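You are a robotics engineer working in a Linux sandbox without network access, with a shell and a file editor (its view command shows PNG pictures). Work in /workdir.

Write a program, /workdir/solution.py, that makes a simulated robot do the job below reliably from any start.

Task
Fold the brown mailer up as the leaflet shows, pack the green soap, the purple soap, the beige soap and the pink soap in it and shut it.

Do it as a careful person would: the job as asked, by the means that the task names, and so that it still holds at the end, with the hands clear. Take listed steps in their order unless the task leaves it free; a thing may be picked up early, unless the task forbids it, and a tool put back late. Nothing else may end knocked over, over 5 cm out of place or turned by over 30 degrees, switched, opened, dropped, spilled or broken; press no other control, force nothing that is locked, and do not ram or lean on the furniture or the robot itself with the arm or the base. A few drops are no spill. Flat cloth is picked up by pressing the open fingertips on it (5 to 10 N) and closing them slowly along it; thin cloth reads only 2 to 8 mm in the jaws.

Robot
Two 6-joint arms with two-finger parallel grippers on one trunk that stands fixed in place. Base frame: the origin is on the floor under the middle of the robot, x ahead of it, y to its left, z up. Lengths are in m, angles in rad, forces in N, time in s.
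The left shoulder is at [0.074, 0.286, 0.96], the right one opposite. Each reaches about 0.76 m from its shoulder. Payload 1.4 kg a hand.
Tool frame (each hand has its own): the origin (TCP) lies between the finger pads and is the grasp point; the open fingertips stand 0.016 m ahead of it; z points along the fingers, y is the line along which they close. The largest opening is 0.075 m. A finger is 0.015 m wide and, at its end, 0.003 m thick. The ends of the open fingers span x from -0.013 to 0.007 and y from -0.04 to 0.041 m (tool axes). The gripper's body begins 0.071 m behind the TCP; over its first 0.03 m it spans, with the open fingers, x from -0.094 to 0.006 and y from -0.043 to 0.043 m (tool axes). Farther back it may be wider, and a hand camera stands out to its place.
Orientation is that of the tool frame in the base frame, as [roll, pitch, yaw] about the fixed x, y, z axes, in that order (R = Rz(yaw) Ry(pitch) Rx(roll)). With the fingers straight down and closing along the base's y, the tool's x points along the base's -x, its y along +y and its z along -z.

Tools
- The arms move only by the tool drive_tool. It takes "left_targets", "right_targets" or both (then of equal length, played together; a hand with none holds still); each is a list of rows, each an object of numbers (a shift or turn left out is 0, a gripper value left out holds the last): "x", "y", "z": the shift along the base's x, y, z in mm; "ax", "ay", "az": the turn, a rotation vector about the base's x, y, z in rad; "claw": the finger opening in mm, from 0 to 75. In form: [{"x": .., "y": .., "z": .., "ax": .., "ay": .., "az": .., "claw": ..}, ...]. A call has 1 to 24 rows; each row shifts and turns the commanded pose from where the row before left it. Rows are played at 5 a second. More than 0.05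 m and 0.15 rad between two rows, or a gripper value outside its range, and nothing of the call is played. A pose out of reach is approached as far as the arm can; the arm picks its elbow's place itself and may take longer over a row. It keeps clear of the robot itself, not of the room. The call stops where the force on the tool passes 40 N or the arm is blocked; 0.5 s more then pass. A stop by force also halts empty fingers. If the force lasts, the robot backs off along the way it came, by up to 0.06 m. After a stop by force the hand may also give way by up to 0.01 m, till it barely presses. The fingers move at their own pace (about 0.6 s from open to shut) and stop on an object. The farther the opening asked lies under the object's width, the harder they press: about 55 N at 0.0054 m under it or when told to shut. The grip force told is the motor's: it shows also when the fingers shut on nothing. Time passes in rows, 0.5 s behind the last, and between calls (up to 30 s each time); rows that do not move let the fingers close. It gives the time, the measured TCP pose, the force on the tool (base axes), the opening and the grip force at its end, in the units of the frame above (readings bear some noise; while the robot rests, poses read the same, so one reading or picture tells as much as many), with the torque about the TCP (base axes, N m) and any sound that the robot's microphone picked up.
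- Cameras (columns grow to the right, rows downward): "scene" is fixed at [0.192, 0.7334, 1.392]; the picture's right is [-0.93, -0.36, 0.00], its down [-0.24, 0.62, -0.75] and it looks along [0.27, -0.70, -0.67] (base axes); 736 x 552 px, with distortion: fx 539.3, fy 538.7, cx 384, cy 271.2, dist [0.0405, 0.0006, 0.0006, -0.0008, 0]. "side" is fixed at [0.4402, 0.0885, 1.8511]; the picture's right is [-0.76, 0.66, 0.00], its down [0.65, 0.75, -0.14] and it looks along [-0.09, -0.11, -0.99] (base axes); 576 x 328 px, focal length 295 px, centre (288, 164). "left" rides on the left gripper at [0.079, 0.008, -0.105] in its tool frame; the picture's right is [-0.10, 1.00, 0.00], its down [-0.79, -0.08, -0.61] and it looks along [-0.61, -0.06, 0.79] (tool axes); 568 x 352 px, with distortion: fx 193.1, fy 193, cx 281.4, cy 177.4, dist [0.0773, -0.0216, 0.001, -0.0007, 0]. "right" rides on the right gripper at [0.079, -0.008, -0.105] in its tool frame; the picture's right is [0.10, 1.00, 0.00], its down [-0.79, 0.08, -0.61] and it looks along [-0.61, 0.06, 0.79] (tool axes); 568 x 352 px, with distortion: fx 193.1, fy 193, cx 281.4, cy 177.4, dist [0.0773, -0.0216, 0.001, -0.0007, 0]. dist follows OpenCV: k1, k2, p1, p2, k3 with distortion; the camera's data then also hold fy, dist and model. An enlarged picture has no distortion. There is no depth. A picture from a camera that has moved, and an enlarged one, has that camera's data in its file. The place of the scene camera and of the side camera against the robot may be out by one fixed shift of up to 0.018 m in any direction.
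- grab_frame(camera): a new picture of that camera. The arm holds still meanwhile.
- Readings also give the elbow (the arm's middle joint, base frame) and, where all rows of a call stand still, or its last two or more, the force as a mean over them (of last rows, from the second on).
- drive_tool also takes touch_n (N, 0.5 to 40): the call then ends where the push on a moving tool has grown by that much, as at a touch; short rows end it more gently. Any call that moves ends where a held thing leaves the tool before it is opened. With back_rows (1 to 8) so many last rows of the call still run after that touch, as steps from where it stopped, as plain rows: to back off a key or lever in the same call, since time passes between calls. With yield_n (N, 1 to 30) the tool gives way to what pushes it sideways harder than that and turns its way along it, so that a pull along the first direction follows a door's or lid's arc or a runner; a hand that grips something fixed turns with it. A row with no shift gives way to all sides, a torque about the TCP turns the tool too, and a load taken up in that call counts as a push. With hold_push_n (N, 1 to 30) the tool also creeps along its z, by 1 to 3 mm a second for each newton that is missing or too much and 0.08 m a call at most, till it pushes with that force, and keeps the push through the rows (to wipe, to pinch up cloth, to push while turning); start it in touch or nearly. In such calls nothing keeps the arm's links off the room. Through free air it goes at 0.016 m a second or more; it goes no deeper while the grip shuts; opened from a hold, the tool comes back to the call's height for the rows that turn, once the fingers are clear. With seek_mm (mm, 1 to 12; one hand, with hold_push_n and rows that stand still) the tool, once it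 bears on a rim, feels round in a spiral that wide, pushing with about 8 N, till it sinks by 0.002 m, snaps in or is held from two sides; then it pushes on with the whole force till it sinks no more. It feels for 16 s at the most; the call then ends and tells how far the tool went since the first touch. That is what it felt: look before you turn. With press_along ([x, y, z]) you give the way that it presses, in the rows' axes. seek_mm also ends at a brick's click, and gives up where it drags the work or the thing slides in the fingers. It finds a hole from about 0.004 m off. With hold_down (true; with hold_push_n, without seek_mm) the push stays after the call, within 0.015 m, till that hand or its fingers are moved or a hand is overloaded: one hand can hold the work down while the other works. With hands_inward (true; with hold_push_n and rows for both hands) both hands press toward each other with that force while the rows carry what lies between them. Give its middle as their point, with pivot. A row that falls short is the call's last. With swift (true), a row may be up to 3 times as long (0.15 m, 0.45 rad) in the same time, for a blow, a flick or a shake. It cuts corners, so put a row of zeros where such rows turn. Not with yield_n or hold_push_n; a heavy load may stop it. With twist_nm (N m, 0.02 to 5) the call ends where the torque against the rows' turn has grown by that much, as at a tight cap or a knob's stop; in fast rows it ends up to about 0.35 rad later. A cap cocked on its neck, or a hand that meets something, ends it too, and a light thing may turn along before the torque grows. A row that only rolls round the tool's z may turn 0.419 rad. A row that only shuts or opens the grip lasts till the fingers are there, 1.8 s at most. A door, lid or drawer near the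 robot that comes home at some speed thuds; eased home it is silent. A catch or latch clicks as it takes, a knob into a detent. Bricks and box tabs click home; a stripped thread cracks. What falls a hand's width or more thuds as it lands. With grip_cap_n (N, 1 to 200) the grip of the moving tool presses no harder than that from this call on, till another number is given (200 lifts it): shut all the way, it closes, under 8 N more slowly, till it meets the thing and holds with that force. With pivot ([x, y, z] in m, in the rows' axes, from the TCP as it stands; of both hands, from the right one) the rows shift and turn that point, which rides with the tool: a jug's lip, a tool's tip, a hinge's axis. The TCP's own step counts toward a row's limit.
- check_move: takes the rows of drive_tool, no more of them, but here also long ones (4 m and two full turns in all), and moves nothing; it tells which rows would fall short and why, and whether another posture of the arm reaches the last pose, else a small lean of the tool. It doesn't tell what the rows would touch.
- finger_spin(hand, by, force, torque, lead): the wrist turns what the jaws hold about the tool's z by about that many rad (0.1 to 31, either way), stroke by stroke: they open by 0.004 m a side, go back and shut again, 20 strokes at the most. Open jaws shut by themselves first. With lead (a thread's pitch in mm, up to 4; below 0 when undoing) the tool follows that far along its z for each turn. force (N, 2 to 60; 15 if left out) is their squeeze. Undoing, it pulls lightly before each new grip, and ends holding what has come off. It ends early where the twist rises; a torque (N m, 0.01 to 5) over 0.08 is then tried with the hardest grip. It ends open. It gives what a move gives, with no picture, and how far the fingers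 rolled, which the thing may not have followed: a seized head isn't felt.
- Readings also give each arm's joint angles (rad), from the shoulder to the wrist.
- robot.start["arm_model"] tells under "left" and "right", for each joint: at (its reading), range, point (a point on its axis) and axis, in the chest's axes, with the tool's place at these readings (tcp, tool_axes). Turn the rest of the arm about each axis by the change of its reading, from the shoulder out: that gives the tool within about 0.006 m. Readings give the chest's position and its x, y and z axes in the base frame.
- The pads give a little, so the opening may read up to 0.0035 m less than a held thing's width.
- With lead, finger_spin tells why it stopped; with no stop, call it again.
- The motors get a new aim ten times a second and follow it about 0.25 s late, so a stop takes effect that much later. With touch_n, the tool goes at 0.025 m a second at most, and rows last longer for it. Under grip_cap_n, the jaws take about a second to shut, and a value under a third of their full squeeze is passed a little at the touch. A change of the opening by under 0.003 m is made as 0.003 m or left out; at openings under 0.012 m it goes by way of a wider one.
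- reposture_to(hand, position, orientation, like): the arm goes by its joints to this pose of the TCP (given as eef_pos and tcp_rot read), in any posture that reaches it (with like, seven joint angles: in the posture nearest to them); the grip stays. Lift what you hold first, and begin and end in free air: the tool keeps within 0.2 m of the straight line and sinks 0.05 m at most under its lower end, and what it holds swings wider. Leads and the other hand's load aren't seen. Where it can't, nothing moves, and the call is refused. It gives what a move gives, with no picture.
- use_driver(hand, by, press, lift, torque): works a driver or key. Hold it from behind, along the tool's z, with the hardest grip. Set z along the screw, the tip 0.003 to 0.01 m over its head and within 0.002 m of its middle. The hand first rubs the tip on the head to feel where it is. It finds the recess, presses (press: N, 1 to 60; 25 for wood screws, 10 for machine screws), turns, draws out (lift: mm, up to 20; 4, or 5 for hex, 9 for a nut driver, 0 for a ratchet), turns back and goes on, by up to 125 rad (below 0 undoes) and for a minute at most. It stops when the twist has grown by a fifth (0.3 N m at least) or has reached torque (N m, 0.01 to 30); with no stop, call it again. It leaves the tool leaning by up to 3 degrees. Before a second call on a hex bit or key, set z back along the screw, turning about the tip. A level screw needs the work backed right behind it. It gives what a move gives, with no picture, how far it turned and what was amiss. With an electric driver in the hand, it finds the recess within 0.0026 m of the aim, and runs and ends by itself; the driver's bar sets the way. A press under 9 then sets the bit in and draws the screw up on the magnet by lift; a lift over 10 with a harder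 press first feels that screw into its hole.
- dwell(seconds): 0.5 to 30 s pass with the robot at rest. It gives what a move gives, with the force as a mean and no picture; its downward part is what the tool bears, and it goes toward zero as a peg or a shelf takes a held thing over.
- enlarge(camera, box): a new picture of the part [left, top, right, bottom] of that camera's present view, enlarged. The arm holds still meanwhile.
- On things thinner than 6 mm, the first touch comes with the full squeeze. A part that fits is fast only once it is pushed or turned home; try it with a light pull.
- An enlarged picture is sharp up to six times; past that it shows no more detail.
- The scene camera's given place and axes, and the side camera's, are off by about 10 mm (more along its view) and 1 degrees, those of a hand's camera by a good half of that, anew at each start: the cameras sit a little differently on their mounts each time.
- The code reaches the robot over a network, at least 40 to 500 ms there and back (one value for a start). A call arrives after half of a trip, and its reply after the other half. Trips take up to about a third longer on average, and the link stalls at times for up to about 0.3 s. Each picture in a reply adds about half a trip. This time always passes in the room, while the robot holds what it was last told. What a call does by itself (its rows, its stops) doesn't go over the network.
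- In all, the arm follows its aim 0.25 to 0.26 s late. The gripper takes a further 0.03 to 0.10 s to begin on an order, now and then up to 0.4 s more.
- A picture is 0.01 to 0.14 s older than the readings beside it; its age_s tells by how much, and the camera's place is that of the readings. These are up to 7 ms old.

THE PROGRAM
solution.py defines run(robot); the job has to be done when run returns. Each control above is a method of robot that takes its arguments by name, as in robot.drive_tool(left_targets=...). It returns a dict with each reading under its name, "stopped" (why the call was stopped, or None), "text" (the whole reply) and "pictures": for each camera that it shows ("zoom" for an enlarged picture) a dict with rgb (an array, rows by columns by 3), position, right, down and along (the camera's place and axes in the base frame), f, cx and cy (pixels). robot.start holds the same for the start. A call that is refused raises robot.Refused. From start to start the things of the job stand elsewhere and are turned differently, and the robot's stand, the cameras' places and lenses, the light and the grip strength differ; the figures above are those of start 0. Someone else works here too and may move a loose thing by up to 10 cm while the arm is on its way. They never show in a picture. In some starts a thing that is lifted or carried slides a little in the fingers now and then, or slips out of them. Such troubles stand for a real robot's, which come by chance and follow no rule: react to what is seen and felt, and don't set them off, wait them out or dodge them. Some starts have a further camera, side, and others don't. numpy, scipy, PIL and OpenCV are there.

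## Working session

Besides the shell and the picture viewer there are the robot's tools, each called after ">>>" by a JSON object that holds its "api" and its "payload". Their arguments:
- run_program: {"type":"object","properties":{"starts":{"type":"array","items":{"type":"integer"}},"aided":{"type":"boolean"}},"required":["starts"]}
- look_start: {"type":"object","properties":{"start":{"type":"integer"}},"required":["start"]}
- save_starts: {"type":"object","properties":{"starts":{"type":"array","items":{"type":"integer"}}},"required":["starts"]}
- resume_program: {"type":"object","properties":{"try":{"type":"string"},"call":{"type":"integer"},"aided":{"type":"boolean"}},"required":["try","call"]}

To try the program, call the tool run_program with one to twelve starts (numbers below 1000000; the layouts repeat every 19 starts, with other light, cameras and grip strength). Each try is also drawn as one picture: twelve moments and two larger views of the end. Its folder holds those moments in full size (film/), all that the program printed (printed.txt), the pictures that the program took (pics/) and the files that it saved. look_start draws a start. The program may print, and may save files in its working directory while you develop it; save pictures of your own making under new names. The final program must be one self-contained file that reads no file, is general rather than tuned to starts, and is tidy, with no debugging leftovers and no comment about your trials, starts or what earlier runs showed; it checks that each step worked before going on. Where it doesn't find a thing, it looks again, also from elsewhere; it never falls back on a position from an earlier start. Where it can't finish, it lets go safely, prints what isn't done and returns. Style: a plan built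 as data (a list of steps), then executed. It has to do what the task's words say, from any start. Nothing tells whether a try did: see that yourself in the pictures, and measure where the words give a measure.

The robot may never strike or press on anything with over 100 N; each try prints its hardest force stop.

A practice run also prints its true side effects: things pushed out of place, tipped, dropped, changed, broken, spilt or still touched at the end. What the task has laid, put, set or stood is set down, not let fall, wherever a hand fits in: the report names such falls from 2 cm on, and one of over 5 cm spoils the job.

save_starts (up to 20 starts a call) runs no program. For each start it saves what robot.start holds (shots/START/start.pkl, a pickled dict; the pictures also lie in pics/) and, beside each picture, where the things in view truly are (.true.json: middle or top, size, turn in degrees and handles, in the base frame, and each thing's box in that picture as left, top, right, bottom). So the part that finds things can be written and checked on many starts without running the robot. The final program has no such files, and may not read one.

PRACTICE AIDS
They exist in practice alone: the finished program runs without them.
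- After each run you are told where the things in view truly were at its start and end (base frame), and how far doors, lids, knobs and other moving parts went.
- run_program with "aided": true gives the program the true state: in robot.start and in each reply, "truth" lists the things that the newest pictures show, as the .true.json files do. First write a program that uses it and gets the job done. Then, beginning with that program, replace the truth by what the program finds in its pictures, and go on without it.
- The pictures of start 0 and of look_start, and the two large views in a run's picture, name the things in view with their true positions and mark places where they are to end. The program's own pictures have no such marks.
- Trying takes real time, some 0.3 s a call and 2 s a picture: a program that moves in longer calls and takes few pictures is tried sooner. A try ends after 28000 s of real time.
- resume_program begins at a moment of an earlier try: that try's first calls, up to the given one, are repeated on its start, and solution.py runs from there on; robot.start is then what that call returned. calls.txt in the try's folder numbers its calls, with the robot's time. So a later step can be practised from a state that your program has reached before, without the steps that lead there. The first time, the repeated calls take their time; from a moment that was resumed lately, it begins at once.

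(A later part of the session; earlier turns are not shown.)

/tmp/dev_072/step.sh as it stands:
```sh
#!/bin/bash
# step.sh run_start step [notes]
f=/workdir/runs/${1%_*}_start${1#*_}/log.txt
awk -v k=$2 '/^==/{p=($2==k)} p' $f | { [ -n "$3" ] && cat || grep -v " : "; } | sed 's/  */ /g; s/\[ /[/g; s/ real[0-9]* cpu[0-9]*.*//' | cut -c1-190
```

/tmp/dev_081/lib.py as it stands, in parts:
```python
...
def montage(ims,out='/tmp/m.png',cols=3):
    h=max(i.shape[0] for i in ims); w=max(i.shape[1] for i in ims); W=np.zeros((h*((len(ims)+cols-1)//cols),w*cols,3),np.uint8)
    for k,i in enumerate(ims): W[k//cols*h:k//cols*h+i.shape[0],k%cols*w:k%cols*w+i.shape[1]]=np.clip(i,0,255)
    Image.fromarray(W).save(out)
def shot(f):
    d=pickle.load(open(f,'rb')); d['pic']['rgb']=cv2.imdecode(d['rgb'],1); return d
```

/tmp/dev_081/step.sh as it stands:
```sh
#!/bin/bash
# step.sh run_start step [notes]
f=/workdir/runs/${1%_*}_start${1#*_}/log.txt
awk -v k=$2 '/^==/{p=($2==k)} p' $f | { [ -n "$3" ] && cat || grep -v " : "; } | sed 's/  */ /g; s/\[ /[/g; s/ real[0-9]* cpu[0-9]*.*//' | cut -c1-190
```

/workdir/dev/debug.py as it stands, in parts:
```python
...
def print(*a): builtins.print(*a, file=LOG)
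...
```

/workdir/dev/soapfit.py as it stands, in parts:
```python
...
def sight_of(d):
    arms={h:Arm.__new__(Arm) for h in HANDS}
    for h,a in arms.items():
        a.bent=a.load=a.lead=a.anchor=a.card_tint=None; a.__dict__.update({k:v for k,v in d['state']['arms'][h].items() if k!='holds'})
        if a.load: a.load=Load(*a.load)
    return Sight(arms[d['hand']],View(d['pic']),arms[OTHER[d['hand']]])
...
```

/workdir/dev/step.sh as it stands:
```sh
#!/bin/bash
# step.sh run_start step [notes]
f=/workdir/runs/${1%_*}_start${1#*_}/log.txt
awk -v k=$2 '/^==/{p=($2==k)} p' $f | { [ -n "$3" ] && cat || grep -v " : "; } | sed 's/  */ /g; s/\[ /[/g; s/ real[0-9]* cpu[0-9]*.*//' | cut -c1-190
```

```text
truly, at the start (base frame, m): brown mailer middle [0.437, 0.117, 0.741], turned -19.0 degrees; green soap middle [0.524, -0.123, 0.754], turned -177.0 degrees; brown mailer inside top [0.439, 0.121, 0.742], turned -19.0 degrees; purple soap middle [0.447, -0.133, 0.754], turned -174.0 degrees; beige soap middle [0.533, -0.194, 0.754], turned -171.0 degrees; pink soap middle [0.456, -0.204, 0.754], turned -168.0 degrees; brown mailer left outer wall middle [0.33, 0.155, 0.741], turned to -0.0 degrees (shut 90.0, open 0.0); brown mailer left wall top middle [0.303, 0.164, 0.741], turned to 0.0 degrees (shut 90.0, open 0.0); green soap tray middle [0.49, -0.163, 0.745], turned -173.0 degrees; brown mailer left inner wall middle [0.276, 0.174, 0.741], turned to 0.0 degrees (shut 90.0, open 0.0); brown mailer left front ear middle [0.308, 0.077, 0.741], turned to -0.0 degrees (shut 90.0, open 0.0); brown mailer left back ear middle [0.362, 0.23, 0.741], turned to 0.0 degrees (shut 90.0, open 0.0); brown mailer front wall middle [0.41, 0.04, 0.741], turned to 0.0 degrees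 (shut 90.0, open 0.0); brown mailer back wall middle [0.465, 0.195, 0.741], turned to -0.0 degrees (shut 90.0, open 0.0); brown mailer left lid wing middle [0.401, 0.305, 0.741], turned to 0.0 degrees (shut 90.0, open 0.0); brown mailer right front ear middle [0.513, 0.005, 0.741], turned to -0.0 degrees (shut 90.0, open 0.0)
truly, at the end (base frame, m): brown mailer middle [0.331, 0.13, 0.741], turned -98.0 degrees; green soap middle [0.524, -0.123, 0.754], turned -177.0 degrees; brown mailer inside top [0.335, 0.13, 0.742], turned -98.0 degrees; purple soap middle [0.447, -0.133, 0.754], turned -174.0 degrees; beige soap middle [0.533, -0.194, 0.754], turned -171.0 degrees; pink soap middle [0.456, -0.204, 0.754], turned -168.0 degrees; brown mailer left inner wall middle [0.356, 0.299, 0.742], turned to -0.0 degrees (shut 90.0, open 0.0); brown mailer left wall top middle [0.352, 0.271, 0.742], turned to -0.0 degrees (shut 90.0, open 0.0); brown mailer left outer wall middle [0.348, 0.242, 0.742], turned to 0.6 degrees (shut 90.0, open 0.0); brown mailer left front ear middle [0.311, 0.218, 0.768], turned to 89.4 degrees (shut 90.0, open 0.0); brown mailer left back ear middle [0.402, 0.206, 0.776], turned to 87.6 degrees (shut 90.0, open 0.0); brown mailer left lid wing middle [0.483, 0.205, 0.812], turned to 0.2 degrees (shut 90.0, open 0.0); brown mailer front wall middle [0.274, 0.139, 0.767], turned to 86.2 degrees (shut 90.0, open 0.0); green soap tray middle [0.49, -0.163, 0.745], turned -173.0 degrees; brown mailer lid middle [0.468, 0.11, 0.811], turned to -0.4 degrees (shut 90.0, open 0.0); brown mailer back wall middle [0.407, 0.119, 0.758], turned to 40.7 degrees (shut 90.0, open 0.0)
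truly, parts that move: brown mailer left outer wall turns from 90 (shut) to 0 (open) degrees: -0 at the start, -0 to 1 on the way, 0.6 at the end; brown mailer left wall top turns from 90 (shut) to 0 (open) degrees: 0 at the start, 0 to 0 on the way, -0 at the end; brown mailer left inner wall turns from 90 (shut) to 0 (open) degrees: 0 at the start, 0 to 0 on the way, -0 at the end; brown mailer left front ear turns from 90 (shut) to 0 (open) degrees: -0 at the start, -17.7 to 150.9 on the way, 89.4 at the end; brown mailer left back ear turns from 90 (shut) to 0 (open) degrees: 0 at the start, 0 to 148.2 on the way, 87.6 at the end; brown mailer front wall turns from 90 (shut) to 0 (open) degrees: 0 at the start, 0 to 143.9 on the way, 86.2 at the end; brown mailer back wall turns from 90 (shut) to 0 (open) degrees: -0 at the start, -0 to 87.9 on the way, 40.7 at the end; brown mailer left lid wing turns from 90 (shut) to 0 (open) degrees: 0 at the start, 0 to 0.2 on the way, 0.2 at the end
FAIL t1095 real2436  0 1ppb 2 3cpb 4pb 5h 6b 7b 8bb!bb!b!

start 42: the program ran to its end; ended at 1837 s after 1077 calls; force stops 0; side effects: none; picture: runs/085_start42/film.png
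truly, at the start (base frame, m): brown mailer middle [0.323, 0.184, 0.741], turned -104.0 degrees; green soap middle [0.467, -0.165, 0.754], turned 115.0 degrees; brown mailer inside top [0.327, 0.183, 0.742], turned -104.0 degrees; purple soap middle [0.428, -0.097, 0.754], turned 118.0 degrees; beige soap middle [0.404, -0.201, 0.754], turned 121.0 degrees; pink soap middle [0.365, -0.133, 0.754], turned 124.0 degrees; brown mailer right outer wall middle [0.296, 0.074, 0.741], turned to -0.0 degrees (shut 90.0, open 0.0); brown mailer right wall top middle [0.289, 0.046, 0.741], turned to 0.0 degrees (shut 90.0, open 0.0); brown mailer right back ear middle [0.376, 0.059, 0.741], turned to 0.0 degrees (shut 90.0, open 0.0); brown mailer right front ear middle [0.218, 0.098, 0.741], turned to -0.0 degrees (shut 90.0, open 0.0); brown mailer back wall middle [0.403, 0.165, 0.741], turned to -0.0 degrees (shut 90.0, open 0.0); brown mailer front wall middle [0.243, 0.204, 0.741], turned to 0.0 degrees (shut 90.0, open 0.0); brown mailer right inner wall middle [0.282, 0.018, 0.741], turned to 0.0 degrees (shut 90.0, open 0.0); brown mailer right lid wing middle [0.461, 0.051, 0.741], turned to 0.0 degrees (shut 90.0, open 0.0); brown mailer lid middle [0.482, 0.145, 0.741], turned to -0.0 degrees (shut 90.0, open 0.0); brown mailer left outer wall middle [0.35, 0.295, 0.741], turned to -0.0 degrees (shut 90.0, open 0.0)
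truly, at the end (base frame, m): brown mailer middle [0.435, 0.085, 0.741], turned -51.0 degrees; green soap middle [0.439, 0.13, 0.752], turned 128.0 degrees; brown mailer inside top [0.438, 0.088, 0.742], turned -51.0 degrees; purple soap middle [0.47, 0.075, 0.752], turned 129.0 degrees; beige soap middle [0.398, 0.097, 0.752], turned 129.0 degrees; pink soap middle [0.437, 0.045, 0.752], turned 129.0 degrees; brown mailer left wall top middle [0.382, 0.151, 0.794], turned to 84.2 degrees (shut 90.0, open 0.0); brown mailer left back ear middle [0.407, 0.17, 0.766], turned to 89.5 degrees (shut 90.0, open 0.0); brown mailer left outer wall middle [0.381, 0.153, 0.768], turned to 89.5 degrees (shut 90.0, open 0.0); brown mailer left inner wall middle [0.384, 0.148, 0.769], turned to 95.0 degrees (shut 90.0, open 0.0); brown mailer left lid wing middle [0.386, 0.145, 0.772], turned to 88.8 degrees (shut 90.0, open 0.0); brown mailer left front ear middle [0.358, 0.131, 0.766], turned to 89.5 degrees (shut 90.0, open 0.0); green soap tray middle [0.416, -0.149, 0.745], turned 120.0 degrees; pink face cloth middle [0.61, 0.694, 0.758], its own corners [[0.585, 0.711, 0.743], [0.484, 0.686, 0.745], [0.524, 0.669, 0.763], [0.68, 0.616, 0.743]], 36% lying open; brown mailer back wall middle [0.479, 0.12, 0.768], turned to 90.8 degrees (shut 90.0, open 0.0); brown mailer lid middle [0.436, 0.086, 0.792], turned to 91.5 degrees (shut 90.0, open 0.0)
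truly, parts that move: brown mailer right outer wall turns from 90 (shut) to 0 (open) degrees: -0 at the start, -0 to 90.5 on the way, 89.5 at the end; brown mailer right wall top turns from 90 (shut) to 0 (open) degrees: 0 at the start, 0 to 98.4 on the way, 88.4 at the end; brown mailer right back ear turns from 90 (shut) to 0 (open) degrees: 0 at the start, 0 to 140.9 on the way, 89.5 at the end; brown mailer right front ear turns from 90 (shut) to 0 (open) degrees: -0 at the start, -5.4 to 145 on the way, 89.5 at the end; brown mailer back wall turns from 90 (shut) to 0 (open) degrees: -0 at the start, -0 to 91.7 on the way, 90.8 at the end; brown mailer front wall turns from 90 (shut) to 0 (open) degrees: 0 at the start, 0 to 138.4 on the way, 89.4 at the end; brown mailer right inner wall turns from 90 (shut) to 0 (open) degrees: 0 at the start, 0 to 106.4 on the way, 90.8 at the end; brown mailer right lid wing turns from 90 (shut) to 0 (open) degrees: 0 at the start, 0 to 139.8 on the way, 88.8 at the end
OK t1838 real3726  0 1pppb 2cb 3 4pb 5ht 6b 7b 8b 9cb 10i 11rs 12i 13r 14ct 15t 16t 17t 18b 19b 20t 21s 22t

start 47: the program ran to its end; ended at 1972 s after 1151 calls; force stops 0; side effects: none; picture: runs/085_start47/film.png
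truly, at the start (base frame, m): brown mailer middle [0.473, 0.254, 0.741], turned -59.0 degrees; green soap middle [0.416, -0.196, 0.754], turned -47.0 degrees; brown mailer inside top [0.476, 0.256, 0.742], turned -59.0 degrees; purple soap middle [0.474, -0.249, 0.754], turned -44.0 degrees; beige soap middle [0.465, -0.143, 0.754], turned -41.0 degrees; pink soap middle [0.523, -0.196, 0.754], turned -38.0 degrees; green soap tray middle [0.469, -0.196, 0.745], turned -43.0 degrees; brown mailer front wall middle [0.402, 0.212, 0.741], turned to 0.0 degrees (shut 90.0, open 0.0); brown mailer right front ear middle [0.459, 0.119, 0.741], turned to -0.0 degrees (shut 90.0, open 0.0); brown mailer left front ear middle [0.347, 0.306, 0.741], turned to -0.0 degrees (shut 90.0, open 0.0); brown mailer right outer wall middle [0.531, 0.156, 0.741], turned to -0.0 degrees (shut 90.0, open 0.0); brown mailer right wall top middle [0.546, 0.132, 0.741], turned to 0.0 degrees (shut 90.0, open 0.0); brown mailer right inner wall middle [0.56, 0.107, 0.741], turned to 0.0 degrees (shut 90.0, open 0.0); brown mailer left outer wall middle [0.414, 0.351, 0.741], turned to -0.0 degrees (shut 90.0, open 0.0); brown mailer left wall top middle [0.399, 0.376, 0.741], turned to 0.0 degrees (shut 90.0, open 0.0); brown mailer back wall middle [0.543, 0.296, 0.741], turned to -0.0 degrees (shut 90.0, open 0.0)
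truly, at the end (base frame, m): brown mailer middle [0.44, 0.093, 0.741], turned -35.0 degrees; green soap middle [0.431, 0.133, 0.752], turned -38.0 degrees; brown mailer inside top [0.442, 0.096, 0.742], turned -35.0 degrees; purple soap middle [0.477, 0.092, 0.752], turned -35.0 degrees; beige soap middle [0.401, 0.092, 0.752], turned -36.0 degrees; pink soap middle [0.451, 0.054, 0.752], turned -35.0 degrees; brown mailer left back ear middle [0.389, 0.167, 0.766], turned to 89.5 degrees (shut 90.0, open 0.0); brown mailer left wall top middle [0.371, 0.141, 0.794], turned to 83.7 degrees (shut 90.0, open 0.0); green soap tray middle [0.469, -0.196, 0.745], turned -43.0 degrees; brown mailer left outer wall middle [0.368, 0.143, 0.768], turned to 89.5 degrees (shut 90.0, open 0.0); brown mailer left inner wall middle [0.373, 0.139, 0.769], turned to 95.5 degrees (shut 90.0, open 0.0); brown mailer left lid wing middle [0.377, 0.136, 0.772], turned to 92.9 degrees (shut 90.0, open 0.0); brown mailer back wall middle [0.472, 0.139, 0.768], turned to 90.8 degrees (shut 90.0, open 0.0); brown mailer left front ear middle [0.353, 0.115, 0.766], turned to 89.5 degrees (shut 90.0, open 0.0); brown mailer lid middle [0.44, 0.093, 0.792], turned to 91.5 degrees (shut 90.0, open 0.0)
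truly, parts that move: brown mailer front wall turns from 90 (shut) to 0 (open) degrees: 0 at the start, 0 to 141.6 on the way, 89.4 at the end; brown mailer right front ear turns from 90 (shut) to 0 (open) degrees: -0 at the start, -11.9 to 150.4 on the way, 89.5 at the end; brown mailer left front ear turns from 90 (shut) to 0 (open) degrees: -0 at the start, -11.7 to 145.1 on the way, 89.5 at the end; brown mailer right outer wall turns from 90 (shut) to 0 (open) degrees: -0 at the start, -0 to 90.5 on the way, 89.5 at the end; brown mailer right wall top turns from 90 (shut) to 0 (open) degrees: 0 at the start, 0 to 98 on the way, 87 at the end; brown mailer right inner wall turns from 90 (shut) to 0 (open) degrees: 0 at the start, 0 to 98.6 on the way, 92.2 at the end; brown mailer left outer wall turns from 90 (shut) to 0 (open) degrees: -0 at the start, -0 to 90.5 on the way, 89.5 at the end; brown mailer left wall top turns from 90 (shut) to 0 (open) degrees: 0 at the start, -0.1 to 101.1 on the way, 83.7 at the end
OK t1972 real4020  0 1ppb 2 3cpbb 4pb 5ch 6b 7b 8b 9cb 10i 11r 12i 13r!r 14ct 15t 16t 17t 18cb 19b 20ctt 21cs 22t

start 48: the program ran to its end; ended at 2133 s after 1089 calls; force stops 1, the hardest at 42 N; side effects: none; picture: runs/085_start48/film.png
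truly, at the start (base frame, m): brown mailer middle [0.428, 0.243, 0.741], turned -56.0 degrees; green soap middle [0.436, -0.173, 0.754], turned -24.0 degrees; brown mailer inside top [0.431, 0.245, 0.742], turned -56.0 degrees; purple soap middle [0.51, -0.198, 0.754], turned -21.0 degrees; beige soap middle [0.46, -0.105, 0.754], turned -18.0 degrees; pink soap middle [0.534, -0.13, 0.754], turned -15.0 degrees; brown mailer front wall middle [0.359, 0.197, 0.741], turned to 0.0 degrees (shut 90.0, open 0.0); brown mailer left front ear middle [0.3, 0.288, 0.741], turned to -0.0 degrees (shut 90.0, open 0.0); brown mailer right front ear middle [0.421, 0.108, 0.741], turned to -0.0 degrees (shut 90.0, open 0.0); brown mailer left outer wall middle [0.364, 0.338, 0.741], turned to -0.0 degrees (shut 90.0, open 0.0); brown mailer right outer wall middle [0.491, 0.149, 0.741], turned to -0.0 degrees (shut 90.0, open 0.0); brown mailer back wall middle [0.496, 0.289, 0.741], turned to -0.0 degrees (shut 90.0, open 0.0); brown mailer left wall top middle [0.348, 0.362, 0.741], turned to 0.0 degrees (shut 90.0, open 0.0); brown mailer right wall top middle [0.507, 0.125, 0.741], turned to 0.0 degrees (shut 90.0, open 0.0); brown mailer left back ear middle [0.434, 0.379, 0.741], turned to 0.0 degrees (shut 90.0, open 0.0); brown mailer right back ear middle [0.556, 0.198, 0.741], turned to 0.0 degrees (shut 90.0, open 0.0)
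truly, at the end (base frame, m): brown mailer middle [0.433, 0.085, 0.741], turned -34.0 degrees; green soap middle [0.418, 0.122, 0.752], turned -35.0 degrees; brown mailer inside top [0.435, 0.089, 0.742], turned -34.0 degrees; purple soap middle [0.469, 0.082, 0.752], turned -35.0 degrees; beige soap middle [0.389, 0.086, 0.752], turned -34.0 degrees; pink soap middle [0.441, 0.045, 0.752], turned -34.0 degrees; brown mailer left back ear middle [0.381, 0.159, 0.766], turned to 89.5 degrees (shut 90.0, open 0.0); brown mailer left wall top middle [0.363, 0.133, 0.794], turned to 89.8 degrees (shut 90.0, open 0.0); brown mailer left outer wall middle [0.361, 0.135, 0.768], turned to 89.5 degrees (shut 90.0, open 0.0); brown mailer left inner wall middle [0.366, 0.131, 0.768], turned to 89.4 degrees (shut 90.0, open 0.0); brown mailer left lid wing middle [0.37, 0.128, 0.772], turned to 94.1 degrees (shut 90.0, open 0.0); brown mailer back wall middle [0.465, 0.131, 0.768], turned to 90.8 degrees (shut 90.0, open 0.0); brown mailer left front ear middle [0.345, 0.107, 0.766], turned to 89.5 degrees (shut 90.0, open 0.0); green soap tray middle [0.485, -0.151, 0.745], turned -19.0 degrees; brown mailer lid middle [0.433, 0.086, 0.792], turned to 91.5 degrees (shut 90.0, open 0.0); pink face cloth middle [0.66, 0.694, 0.758], its own corners [[0.635, 0.711, 0.743], [0.534, 0.686, 0.745], [0.574, 0.669, 0.763], [0.73, 0.616, 0.743]], 36% lying open
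truly, parts that move: brown mailer front wall turns from 90 (shut) to 0 (open) degrees: 0 at the start, 0 to 142.6 on the way, 89.4 at the end; brown mailer left front ear turns from 90 (shut) to 0 (open) degrees: -0 at the start, -13.7 to 150.4 on the way, 89.5 at the end; brown mailer right front ear turns from 90 (shut) to 0 (open) degrees: -0 at the start, -14 to 144.8 on the way, 89.5 at the end; brown mailer left outer wall turns from 90 (shut) to 0 (open) degrees: -0 at the start, -0 to 90.5 on the way, 89.5 at the end; brown mailer right outer wall turns from 90 (shut) to 0 (open) degrees: -0 at the start, -0 to 90.5 on the way, 89.5 at the end; brown mailer back wall turns from 90 (shut) to 0 (open) degrees: -0 at the start, -0 to 91.1 on the way, 90.8 at the end; brown mailer left wall top turns from 90 (shut) to 0 (open) degrees: 0 at the start, 0 to 101.2 on the way, 89.8 at the end; brown mailer right wall top turns from 90 (shut) to 0 (open) degrees: 0 at the start, 0 to 100.9 on the way, 83 at the end
OK t2132 real4366  0 1ppb 2 3cpb 4pb 5ch 6b 7b 8b!b 9b 10ci 11r 12i 13r 14ct 15t 16t 17t 18cb 19b 20t 21cs 22t
```

```bash
cd /workdir; for s in 26 41; do cat runs/085_start$s/log.txt | cut -c1-170; done; dev/step.sh 085_32 16 | cut -c1-150
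```

```text
== 0 s0 c0 t0 real0 cpu1 finding the mailer
  c20 look l 0.20 d0.0 M(286,258,0,-103,0)
  c24 look l 0.14 d0.0
  c28 look l 0.25 d0.0
  c32 look l 0.22 d0.0
finding the mailer: the blank or the tray is nowhere to be seen
== 0 s1 c32 t38 real53 cpu5 finding the mailer
  c52 look l 0.18 d0.0
  c56 look l 0.15 d0.0
  c60 look l 0.27 d0.0
  c64 look l 0.20 d0.0
finding the mailer: the blank or the tray is nowhere to be seen
== 0 s2 c64 end
== 0 s0 c0 t0 real0 cpu1 finding the mailer
  c20 look l 0.98 d22.2 M(464,264,0,-112,0)
  c23 look r 0.97 d22.7
   !! c24 left hand o: row 10 (row 10: the arm would meet the other arm; short by 0.027 m and 0.017 rad)
finding the mailer: it found no way there; nothing moved
== 0 s1 c25 t37 real51 cpu7 finding the mailer
finding the mailer: it found no way there; nothing moved
== 0 s2 c26 end
== 16 s23 c954 t1586
 c954 carry at[459 115 -62] l s3.0 z[0 0 -10] x[-10 0 0] 
 c958 look l 0.94 d2.8
 c965 . carried miss[1.7 -1.5 -0. ] tip[-90.4 -37.1 28.8] w2.1 g55 F[-1 2 -2] M(468,154,0,-61,0)
 c973 survey 0.97 d3.2
 c973 take at[459 151 -61] r s2.8 z[-1 7 -7] x[1 -7 -7] 
 c980 . at soap miss[-0.4 -0.2 -0.8] tip[193.9 24.5 12.5] w67.2 g0 F[0 1 -3]
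 c992 . put miss[3.1 0.3 5.3] tip[312.2 -23. 16.7] w51.8 g16 F[1 7 -12]
 c996 look r 0.81 d2.1
== 16 s24 c996 t1662
 c996 carry at[459 152 -61] l s3.0 z[3 0 -10] x[-10 0 -3] 
 c1000 look l 0.95 d1.9
 c1009 . carried miss[-2. -1.3 -0.9] tip[-20.4 -79. 28. ] w2.1 g55 F[0 1 -2] M(465,114,0,-61,0)
 c1017 survey 0.94 d1.6
 c1017 take at[456 111 -61] r s2.5 z[1 4 -9] x[-2 -9 -4] 
 c1025 . at soap miss[-3.2 -2.2 -3.1] tip[279.4 1.6 11.6] w65.8 g0 F[1 0 -4]
 c1030 look r 0.97 d4.2
 c1037 . put miss[-5.8 -1.9 -2.2] tip[-32.9 -28.9 7. ] w53.2 g17 F[1 0 -4]
 c1045 look l 0.96 d2.3
 c1048 look r 0.82 d2.6
 c1051 look l 0.96 d2.9
 c1053 look l 0.97 d1.4
 c1055 look l 0.95 d1.0
 c1057 look r 0.92 d2.9
 c1059 look l 0.97 d1.4
 c1061 look r 0.88 d0.7
 c1063 look l 0.96 d0.7
 c1066 look l 0.84 d0.7
 c1068 look l 0.95 d0.6
 c1070 look l 0.89 d0.6
 c1072 look l 0.94 d0.9
 c1074 look l 0.84 d0.4
 c1076 look l 0.97 d0.3
 c1078 look l 0.96 d0.7
packing the beige soap: the beige soap is nowhere to be seen
 c1083 survey 0.96 d2.1
== 16 s25 c1083 t1854
 c1085 look r 0.82 d1.5
 c1088 look l 0.96 d0.3
 c1091 look r 0.90 d1.5
 c1093 look r 0.91 d2.9
 c1095 look l 0.97 d2.1
 c1097 look r 0.86 d0.4
 c1100 look l 0.85 d0.8
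 c1102 look l 0.95 d1.6
 c1104 look l 0.94 d1.8
 c1106 look l 0.88 d0.3
 c1108 look l 0.97 d0.5
 c1110 look l 0.96 d0.6
packing the beige soap: the beige soap is nowhere to be seen
 c1115 survey 0.96 d1.6
== 16 s26 c1115 t1947
 c1117 look r 0.79 d1.1
 c1120 look l 0.96 d0.7
 c1123 look r 0.84 d1.8
 c1125 look r 0.92 d2.7
 c1127 look l 0.97 d1.6
 c1129 look r 0.85 d0.5
 c1132 look l 0.87 d0.3
 c1134 look l 0.97 d1.4
 c1136 look l 0.94 d1.5
 c1138 look l 0.86 d0.7
 c1140 look l 0.97 d0.5
 c1142 look l 0.96 d0.4
packing the beige soap: the beige soap is nowhere to be seen
 c1147 survey 0.95 d1.5
== 16 s27 c1147 t2038
 c1149 look r 0.84 d0.7
 c1152 look l 0.96 d0.2
 c1155 look r 0.87 d2.0
 c1157 look r 0.91 d3.7
 c1159 look l 0.97 d2.4
 c1161 look r 0.87 d2.1
 c1164 look l 0.89 d1.0
 c1166 look l 0.95 d0.6
 c1168 look l 0.93 d1.2
 c1170 look l 0.84 d0.5
 c1172 look l 0.97 d0.3
 c1174 look l 0.95 d0.3
packing the beige soap: the beige soap is nowhere to be seen
 c1179 survey 0.96 d1.1
== 16 s28 c1179 t2132
 c1181 look r 0.79 d0.9
 c1184 look l 0.96 d0.3
 c1187 look r 0.87 d1.2
 c1189 look r 0.92 d1.2
 c1191 look l 0.97 d0.4
 c1193 look r 0.87 d0.8
 c1196 look l 0.86 d0.4
 c1198 look l 0.97 d0.6
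 c1200 look l 0.94 d0.8
 c1202 look l 0.84 d0.8
 c1204 look l 0.97 d0.7
 c1206 look l 0.95 d0.9
packing the beige soap: the beige soap is nowhere to be seen
 c1211 survey 0.96 d1.0
== 16 s29 c1211 t2226
 c1213 look r 0.81 d0.7
 c1216 look l 0.96 d1.3
 c1219 look r 0.84 d1.6
 c1221 look r 0.91 d1.9
 c1223 look l 0.97 d1.1
 c1225 look r 0.87 d1.7
 c1228 look l 0.85 d0.6
 c1230 look l 0.97 d1.2
 c1232 look l 0.96 d1.3
 c1234 look l 0.85 d0.6
 c1236 look l 0.96 d0.3
 c1238 look l 0.96 d0.5
packing the beige soap: the beige soap is nowhere to be seen
 c1243 survey 0.95 d2.8
== 16 s30 c1243 t2318
 c1245 look r 0.83 d1.2
 c1248 look l 0.96 d1.2
 c1251 look r 0.86 d0.7
 c1253 look r 0.92 d1.4
 c1255 look l 0.97 d0.6
 c1257 look r 0.87 d0.6
 c1260 look l 0.89 d0.5
 c1262 look l 0.97 d1.6
 c1264 look l 0.96 d2.1
 c1266 look l 0.89 d0.7
 c1268 look l 0.96 d0.4
 c1270 look l 0.96 d0.9
packing the beige soap: the beige soap is nowhere to be seen
== 16 s31 c1270 end
```

```bash
cd /workdir && for s in 33 39; do echo "--- $s"; dev/step.sh 085_$s 8 | sed 's/ w0.0 g[0-9]*//; s/ | hold.*//' | cut -c1-150; done
```

```text
--- 33
== 8 s13 c410 t739
 c410 bend at[328 134 -43] r s2.8 z[-5 5 -7] x[-5 -8 -3]
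 c413 look l 0.82 d1.3
 c421 look r 0.89 d1.3
 c431 . set miss[0.7 -1.3 -0.9] tip[187.6 -25.8 6.4] F[0 2 0] row=0(9) rwtT=0(5) riw=0(5) M(330,137,0,-43,0)
 c447 . bent holder[1. -0.3 -0. ] tip[89.7 -28. 40.3] F[-1 0 -1] rfe=83(88) row=51(-0) rwtT=0(87)
 c460 survey 0.86 d1.5 rfe=83(65) row=19
== 8 s14 c460 t820
 c460 carry at[328 134 -43] r s3.1 z[-1 1 -10] x[-10 0 1] 
 c462 look r 0.80 d0.4 row=19(-0) rwtT=0(58)
 c470 . carried miss[2.9 -2.1 -0.6] tip[99. -39.7 28. ] w2.0 g51 F[2 1 -3] M(412,95,0,-62,0)
 c477 survey 0.90 d2.4
 c477 bend at[411 90 -63] r s3.1 z[-7 3 -7] x[-4 -9 0]
 c480 look l 0.94 d1.7
 c488 look r 0.65 d0.4
 c499 . set miss[1. 0.4 1.2] tip[186.4 -23.8 7.7] F[-2 3 0] M(409,95,0,-63,0)
 c514 . bent holder[-4.6 -0.7 -0. ] tip[88.5 -30.2 44.3] F[-2 2 -2] rfe=83(84) row=51(0) rwtT=0(120) riw=0(9)
 c528 survey 0.92 d5.9 bw=42 rfe=83(65) row=18(-0) rwtT=0(58) riw=0(3) M(409,92,0,-63,0)
== 8 s15 c528 t923
 c528 bend at[408 89 -63] r s2.6 z[-5 2 -8] x[-6 -7 2]
 c531 look l 0.73 d1.9
 c538 look r 0.46 d0.4
 c549 . set miss[1.2 0.7 0.3] tip[190.8 -23.2 4.9] F[-1 2 -2] M(405,95,0,-63,0)
 c564 . bent holder[-4.7 1.5 -0. ] tip[89.3 -24.1 46. ] F[-2 3 -2] rfe=83(80) row=51(3) rwtT=0(124) riw=0(10)
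 c578 survey 0.92 d7.5 rfe=83(49) row=18(0) rwtT=0(58) riw=0(3) M(403,91,0,-63,0)
== 8 s16 c578 t1000
 c578 bend at[402 87 -64] r s2.6 z[-7 3 -7] x[-1 -10 -3]
 c582 look l 0.92 d1.1
 c590 look r 0.67 d0.5
 c601 . set miss[1.2 -0.5 -0. ] tip[187.9 -24. 5.7] F[-1 1 -1]
 c616 . bent holder[-0.2 0.8 -0. ] tip[88.8 -31.4 41.8] F[-2 0 -1] rfe=83(84) row=51(0) rwtT=0(87) riw=0(5)
 c630 survey 0.91 d1.2 rfe=83(48) row=18(-0) rwtT=0(58) riw=0(3)
== 8 s17 c630 t1084
 c630 bend at[402 88 -63] r s2.2 z[-5 2 -8] x[-4 -9 0]
 c634 look l 0.79 d0.8
 c642 look r 0.67 d0.2
 c653 . set miss[-0.6 1.4 0.7] tip[188. -24.7 6.3] F[-1 2 -1] M(399,92,0,-63,0)
 c668 . bent holder[-2.5 2. -0. ] tip[87.4 -27.5 43.3] F[-2 1 -1] rfe=83(86) row=51(1) rwtT=0(80)
 c682 survey 0.91 d5.3 rfe=82(65) row=18(-0) rwtT=0(58)
== 8 s18 c682 end
--- 39
== 8 s11 c381 t753
 c381 bend at[347 112 -102] r s1.2 z[-5 -2 -8] x[7 3 -6]
 c383 look l 0.84 d0.6
 c392 look r 0.88 d1.9
 c401 . set miss[-1.6 -6.8 -0.5] tip[209.6 -42.5 1.7] F[-11 -1 -16] bw=43(42) M(347,115,0,-102,0)
 c421 survey 0.90 d6.8
== 8 s12 c421 t820
 c421 bend at[341 114 -102] r s1.2 z[-6 0 -8] x[8 0 -6]
 c424 look l 0.86 d0.5
 c432 look r 0.76 d3.0
 c440 . set miss[-2. -6.2 -0.1] tip[207.5 -25.8 2.4] F[-10 3 -18] M(340,117,0,-101,0)
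 ! c444 right ft [-5.5, -19.0, 27.5] mine [7.3 19.9 -32.7]
 ! c445 right ft [-6.2, -22.5, 27.3] mine [6.6 21.8 -33.6]
 ! c446 right ft [-5.5, -22.1, 29.2] mine [7. 22.8 -35.2]
 !! c447 stopped: stopped in row 2 (right hand): the force on the tool passed its limit at 41 N (the readings are from after the
 [('l', array([289. , 182.6, 770.1]), [0.5, 1.5, 1.1]), ('r', array([274.9, -78.7, 745.3]), [0.0, -0.1, 1.2])]
folding the right outer wall: stopped in row 2 (right hand): the force on the tool passed its limit at 41 N (the readings are from after the stop); th
 c461 survey 0.90 d5.5 lfe=91(90)
== 8 s13 c461 t894
 c461 bend at[333 116 -101] r s0.6 z[-5 -2 -8] x[8 -1 -5]
 c464 look l 0.74 d0.4
 c470 look r 0.85 d2.0
 c480 . set miss[-0.1 -5.2 -0.3] tip[207.4 -24.5 1.9] F[-8 -1 -12] fw=87(88) M(334,121,0,-101,0)
 ! c489 right ft [-0.7, -22.2, 21.4] mine [-1.6 20.9 -24.5]
 c501 survey 0.89 d5.1
== 8 s14 c501 t968
 c501 bend at[327 120 -101] r s0.4 z[-7 -3 -7] x[4 6 -7]
 c504 look l 0.78 d0.7
 c511 look r 0.84 d1.5
 c522 . set miss[-0.5 -1.3 0.6] tip[196.7 -42.7 3.6] F[-12 0 -16] row=0(7) rwtT=-0(4) riw=0(3) M(331,123,0,-100,0)
 ! c524 right ft [-2.8, -22.0, 24.3] mine [3.2 25. -30.3]
 !! c525 stopped: stopped in row 3 (right hand): the force on the tool passed its limit at 46 N (the readings are from after the
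 [('l', array([276.6, 165.6, 770.6]), [-0.2, 2.0, 2.5]), ('r', array([255.3, -62. , 747.2]), [0.1, -1.9, 1.2])]
folding the right outer wall: stopped in row 3 (right hand): the force on the tool passed its limit at 46 N (the readings are from after the stop); th
 c539 survey 0.90 d11.8 M(338,129,0,-98,0)
== 8 s15 c539 t1042
 c539 bend at[331 128 -98] r s0.5 z[-7 0 -7] x[6 -4 -7]
 c541 look l 0.86 d0.6
 c548 look r 0.84 d3.1 row=2(0) rwtT=-0(1)
 c557 . set miss[0.5 -4.9 0.6] tip[199.7 -41.3 3.8] F[-13 1 -15] row=2(8) rwtT=-0(5) M(332,131,0,-98,0)
 !! c559 stopped: stopped in row 3 (right hand): the force on the tool passed its limit at 44 N (the readings are from after the
 [('l', array([274.4, 166. , 771.7]), [0.1, 3.0, 2.3]), ('r', array([257.9, -60.1, 746.1]), [-0.3, -1.4, 2.7])]
folding the right outer wall: stopped in row 3 (right hand): the force on the tool passed its limit at 44 N (the readings are from after the stop); th
== 8 s16 c562 end
```

```bash
cd /workdir && cat > /tmp/a.py <<'E'
import sys; sys.argv=['x','beige']; sys.path.insert(0,'/workdir/dev')
from soapfit import *
ims=[]
for run,c in (('085_start26',19),('085_start26',20),('085_start32',1045),('085_start32',1051)):
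    d=shot(glob.glob(f'/workdir/runs/{run}/c{c:04d}_*.pkl')[0]); s=sight_of(d); im=s.view.rgb.astype(np.uint8).copy()
    print(c,s.card_tint); ims.append(im)
    if c<100: ims.append(np.dstack([s.card*255]*3))
montage(ims)
E
python3 /tmp/a.py
```

```text
19 [0.4 0.1]
20 [0.5 0.1]
1045 [0.4 0. ]
1051 [0.4 0. ]
```

View /tmp/m.png

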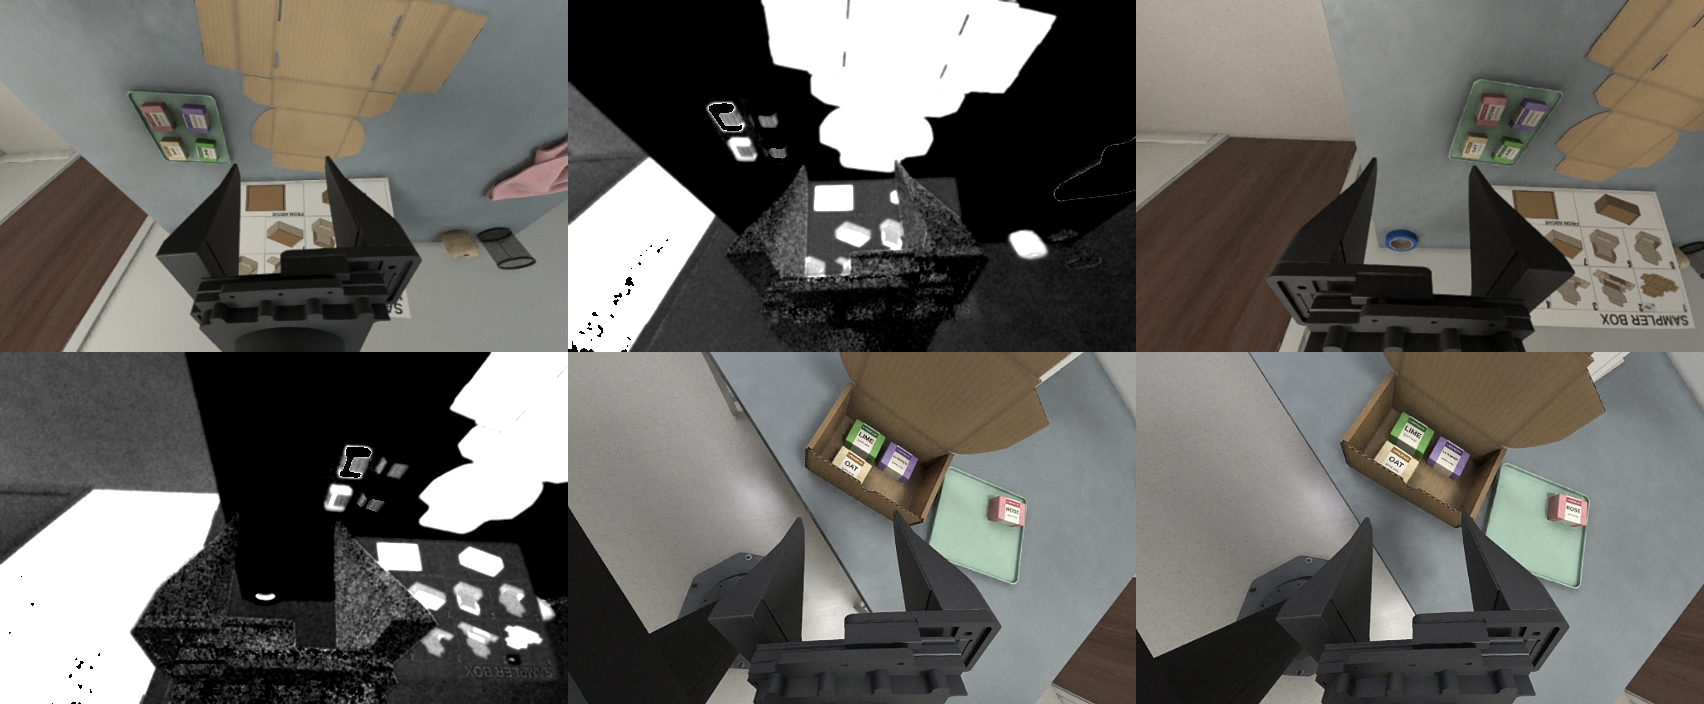

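```bash
cd /workdir && f(){ echo "--- $1 $2"; dev/step.sh 085_$1 $2 | grep -v "look . 0.[789]. d[0-9]\.[0-9]$" | sed 's/ g[0-9]* / /; s/ | hold.*//; s/(the readings.*//' | cut -c1-${3:-150}; }; f 25 13; f 25 14; f 25 17; f 34 14; f 47 13; f 47 20 
```

```text
--- 25 13
== 13 s18 c795 t1330
 c795 rolling at[428 146 -91] l s2.7 z[5 6 -6] x[4 -8 -5]
 c805 look l 0.20 d0.2 low=52(51)
rolling the left wall in: the mailer isn't where it was
 c813 survey 0.96 d0.7
== 13 s19 c813 t1367
 c813 rolling at[429 146 -91] l s2.2 z[5 7 -5] x[5 -7 -5]
 c823 look l 0.34 d0.4 M(438,148,0,-91,0)
rolling the left wall in: the mailer isn't where it was
 c831 survey 0.97 d3.9
== 13 s20 c831 t1403
 c831 rolling at[433 148 -91] l s2.3 z[6 5 -7] x[3 -9 -4]
 c842 look l 0.33 d0.5 M(444,150,1,-91,1)
rolling the left wall in: the mailer isn't where it was
 c850 survey 0.97 d9.5 M(448,154,0,-91,0)
== 13 s21 c850 t1441
 c850 rolling at[442 152 -91] l s1.6 z[5 6 -6] x[4 -8 -5]
 c860 look l 0.49 d0.4 M(451,156,1,-91,1)
 c863 . roll [-0.3 -0.3 -0. ] tip[-149.9 11. 50.7] w49.7 F[1 3 -2] lbe=91(87) liw=56(2)
 c865 . roll [-0.4 -0.3 -0. ] tip[-105.5 5. 54.1] w49.7 F[2 3 -2] low=52(79)
 c867 . roll [-0.4 -0.5 -0. ] tip[-72.7 6.1 57. ] w46.8 F[3 3 -2] lbe=91(90) lfe=86(90) low=52(90) lwtT=48(64)
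 c869 . roll [-0.4 -0.8 -0. ] tip[-72. 8.4 47.7] w35.4 F[1 0 -2] lwtT=48(91) liw=56(7)
 c871 . roll [-0.4 -0.9 -0. ] tip[-70. 9.2 38.2] w35.1 F[-1 1 -4] lwtT=48(101) liw=56(20)
 c873 . roll [-0.4 -1. -0. ] tip[-71.8 8.1 28.6] w31.5 F[1 7 -11] liw=56(37)
 c875 . roll [-0.4 -1.2 -0. ] tip[-76.1 8.6 15.2] w22.6 F[0 8 -13] liw=56(59)
 !! c876 stopped: stopped in row 4 (left hand): the held thing left the tool; the commanded pose is now the measured one
 [('l', array([452.5, 236.5, 763.1]), [-0.2, -0.7, -0.5]), ('r', array([389.2, 100.9, 771.7]), [-0.8, -0.7, 2.4])]
 c882 . squeezed tip[-83.9 7.4 22.6] w7.3 F[0 -6 8] fw=90(90) lwtT=48(83) liw=56(98)
 !! c884 heard: click, click
 c885 . eased tip[-88.8 4.4 18.3] w16.4 F[-2 2 -5]
 c887 . dragged tip[-89.5 2.1 9.4] w16.6 F[-3 6 -10]
 c897 survey 0.97 d0.3 tf=4(-0) lfe=90 low=90 lwtT=83(86) liw=96
--- 25 14
== 14 s22 c897 t1505
 c900 look r 0.66 d0.4
== 14 s23 c900 t1514
 c900 take at[443 152 -91] l s2.7 z[5 4 -7] x[-6 -5 -7] 
 c911 . at soap miss[-0. -1.1 -0.5] tip[285.6 73.9 12.6] w66.6 F[2 2 -5]
 !! c914 stopped: stopped in row 7 (left hand): the held thing left the tool; the commanded pose is now the measured one
 [('l', array([508.6, -134.4, 809.2]), [-0.2, -1.3, -0.4]), ('r', array([341.4, -470.6, 947.6]), [-0.5, -0.7, 0.5])]
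packing the green soap: stopped in row 7 (left hand): the held thing left the tool; the commanded pose is now the measured one
 c922 survey 0.86 d1.2
== 14 s24 c922 t1570
 c924 look l 0.89 d1.7 liw=96(93)
packing the green soap: the green soap has slipped out
 c932 survey 0.97 d1.3
== 14 s25 c932 t1587
 c935 look r 0.65 d0.7
== 14 s26 c935 t1596
 c935 take at[444 152 -91] l s2.2 z[5 4 -7] x[-6 -5 -7] 
 c946 . at soap miss[-0. -0.7 -0.1] tip[272.4 63.1 14.9] w66.0 F[2 3 -5]
 c959 . put miss[-2.2 -1.3 -0.4] tip[-30.3 12.8 9.9] w51.5 F[1 8 -13] M(454,154,0,-90,0)
 c963 look l 0.92 d3.5 M(452,157,0,-91,0)
--- 25 17
== 17 s29 c1037 t1771
 c1037 take at[469 175 -41] r s3.0 z[0 5 -9] x[0 -9 -5] 
 c1046 . at soap miss[0.6 0.1 0.7] tip[185.3 -118.1 9.1] w54.1 F[-1 -1 0]
 c1058 . put miss[-1.4 -1.2 4.9] tip[249.3 -227.9 15. ] w39.5 F[3 1 -11]
== 17 s30 c1063 t1817
 c1063 carry at[470 175 -41] l s3.1 z[1 0 -10] x[-10 0 -1] 
 c1074 . carried miss[-0.8 -1. 0.7] tip[-47.4 -92.9 29.2] w2.1 F[1 -2 0] M(453,120,0,-60,0)
 c1082 survey 0.97 d4.2
 c1082 take at[447 118 -60] r s2.6 z[-1 3 -9] x[2 -9 -4] 
 c1091 . at soap miss[-2.8 -0.2 -3.5] tip[267.9 -92. 7.2] w65.5 F[1 0 3]
 c1104 . put miss[-5.6 -4.9 -4.4] tip[34. -30.3 4.1] w51.7 F[1 0 -4]
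--- 34 14
== 14 s16 c730 t1272
 c732 look r 0.50 d0.3
== 14 s17 c732 t1276
 c732 take at[418 56 -99] r s2.5 z[-1 6 -8] x[1 -8 -6] 
 c741 . at soap miss[0.2 0.6 -0.5] tip[246.8 168.4 14.5] w65.5 F[-1 2 -6]
 c746 look r 0.94 d51.6 M(410,111,0,-93,0)
packing the green soap: the mailer isn't where it was
 c749 survey 0.98 d0.3
== 14 s18 c749 t1317
 c758 . put miss[-2.8 1.5 0.3] tip[-33.7 11.9 11.7] w51.4 F[-1 2 -6]
 c763 look l 0.86 d3.6 M(408,114,0,-94,0)
--- 47 13
== 13 s17 c710 t1152
 c710 rolling at[426 41 -89] l s2.7 z[5 6 -6] x[4 -8 -5]
 c720 look l 0.21 d0.5 lfe=86(86)
rolling the left wall in: the mailer isn't where it was
 c728 survey 0.96 d1.1
== 13 s18 c728 t1186
 c728 rolling at[427 42 -89] l s2.1 z[6 5 -7] x[3 -9 -4]
 c739 look l 0.58 d0.6 M(435,45,0,-88,0)
 c742 . roll [0.1 -0.1 -0. ] tip[-147.7 -7.7 48.4] w50.3 F[3 3 -4] liw=56(10)
 c744 . roll [0.1 -0.1 -0. ] tip[-106. -10. 54.4] w47.3 F[3 3 -3] low=52(74) lwtT=50(54)
 c746 . roll [0.1 -0.1 -0. ] tip[-73.3 -8.8 59. ] w44.2 F[7 5 -6] lfe=86(90) low=52(90)
 c748 . roll [0.2 -0.1 -0. ] tip[-71.3 -6.1 46.9] w37.4 F[4 3 -9] lwtT=50(81) liw=56(14)
 c750 . roll [0.2 -0.1 -0. ] tip[-69.6 -5.2 36. ] w37.4 F[-1 0 -2] lwtT=50(101) liw=56(21)
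 c752 . roll [0.2 -0.1 -0. ] tip[-74. -4.1 27.1] w32.0 F[0 3 -8] liw=56(40)
 c754 . roll [0.2 -0.1 -0. ] tip[-76.7 -5. 12.4] w24.1 F[-1 3 -10] liw=56(60)
 !! c755 stopped: stopped in row 4 (left hand): the held thing left the tool; the commanded pose is now the measured one
 [('l', array([417.9, 126.6, 757.4]), [0.2, -0.9, -1.8]), ('r', array([377.6, 16.2, 774.8]), [-1.6, -0.6, 3.3])]
 c761 . squeezed tip[-85.2 -7.3 17.2] w7.1 F[-3 -4 11] fw=90(90) lwtT=50(74) liw=56(106)
 c764 . eased tip[-89.4 -9.7 16.3] w16.3 F[-4 -4 9] lwtT=50(78) liw=56(103)
 !! c765 heard: click, click
 c766 . dragged tip[-89.5 -9.4 8.5] w16.3 F[-3 2 -9] lwtT=50(84) liw=56(97)
 c776 survey 0.97 d3.3 lfe=90(90) low=90 lwtT=84(84) liw=96 M(433,48,0,-88,0)
--- 47 20
== 20 s26 c997 t1615
 c997 carry at[405 48 -86] r s2.9 z[-2 0 -10] x[10 0 -2] 
 c1010 . carried miss[3.5 0.8 -1.7] tip[-49. -40.5 27.3] w2.0 F[-1 -1 2] M(412,50,0,-105,0)
 c1018 survey 0.96 d2.1
 c1018 twist at[406 48 -106] r s1.5 z[-5 0 -9] x[9 0 -5] 
 c1034 . twisted tip[-27.8 41.5 159.8] w1.4 F[1 0 -2] lid=-9(-4) tf=100(96)
 c1043 survey 0.94 d1.7 lid=3(1) tf=50(55)
== 20 s27 c1043 t1723
 c1043 twist at[406 49 -105] r s2.1 z[-2 8 -6] x[10 1 -1] 
 c1058 . twisted tip[-23.7 42.5 158.2] w1.4 F[2 1 -1] lid=-7(-6) tf=100(100) M(409,44,2,-105,1)
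 c1068 survey 0.99 d3.8 lid=1(1) tf=58(59) M(411,47,0,-105,0)
```

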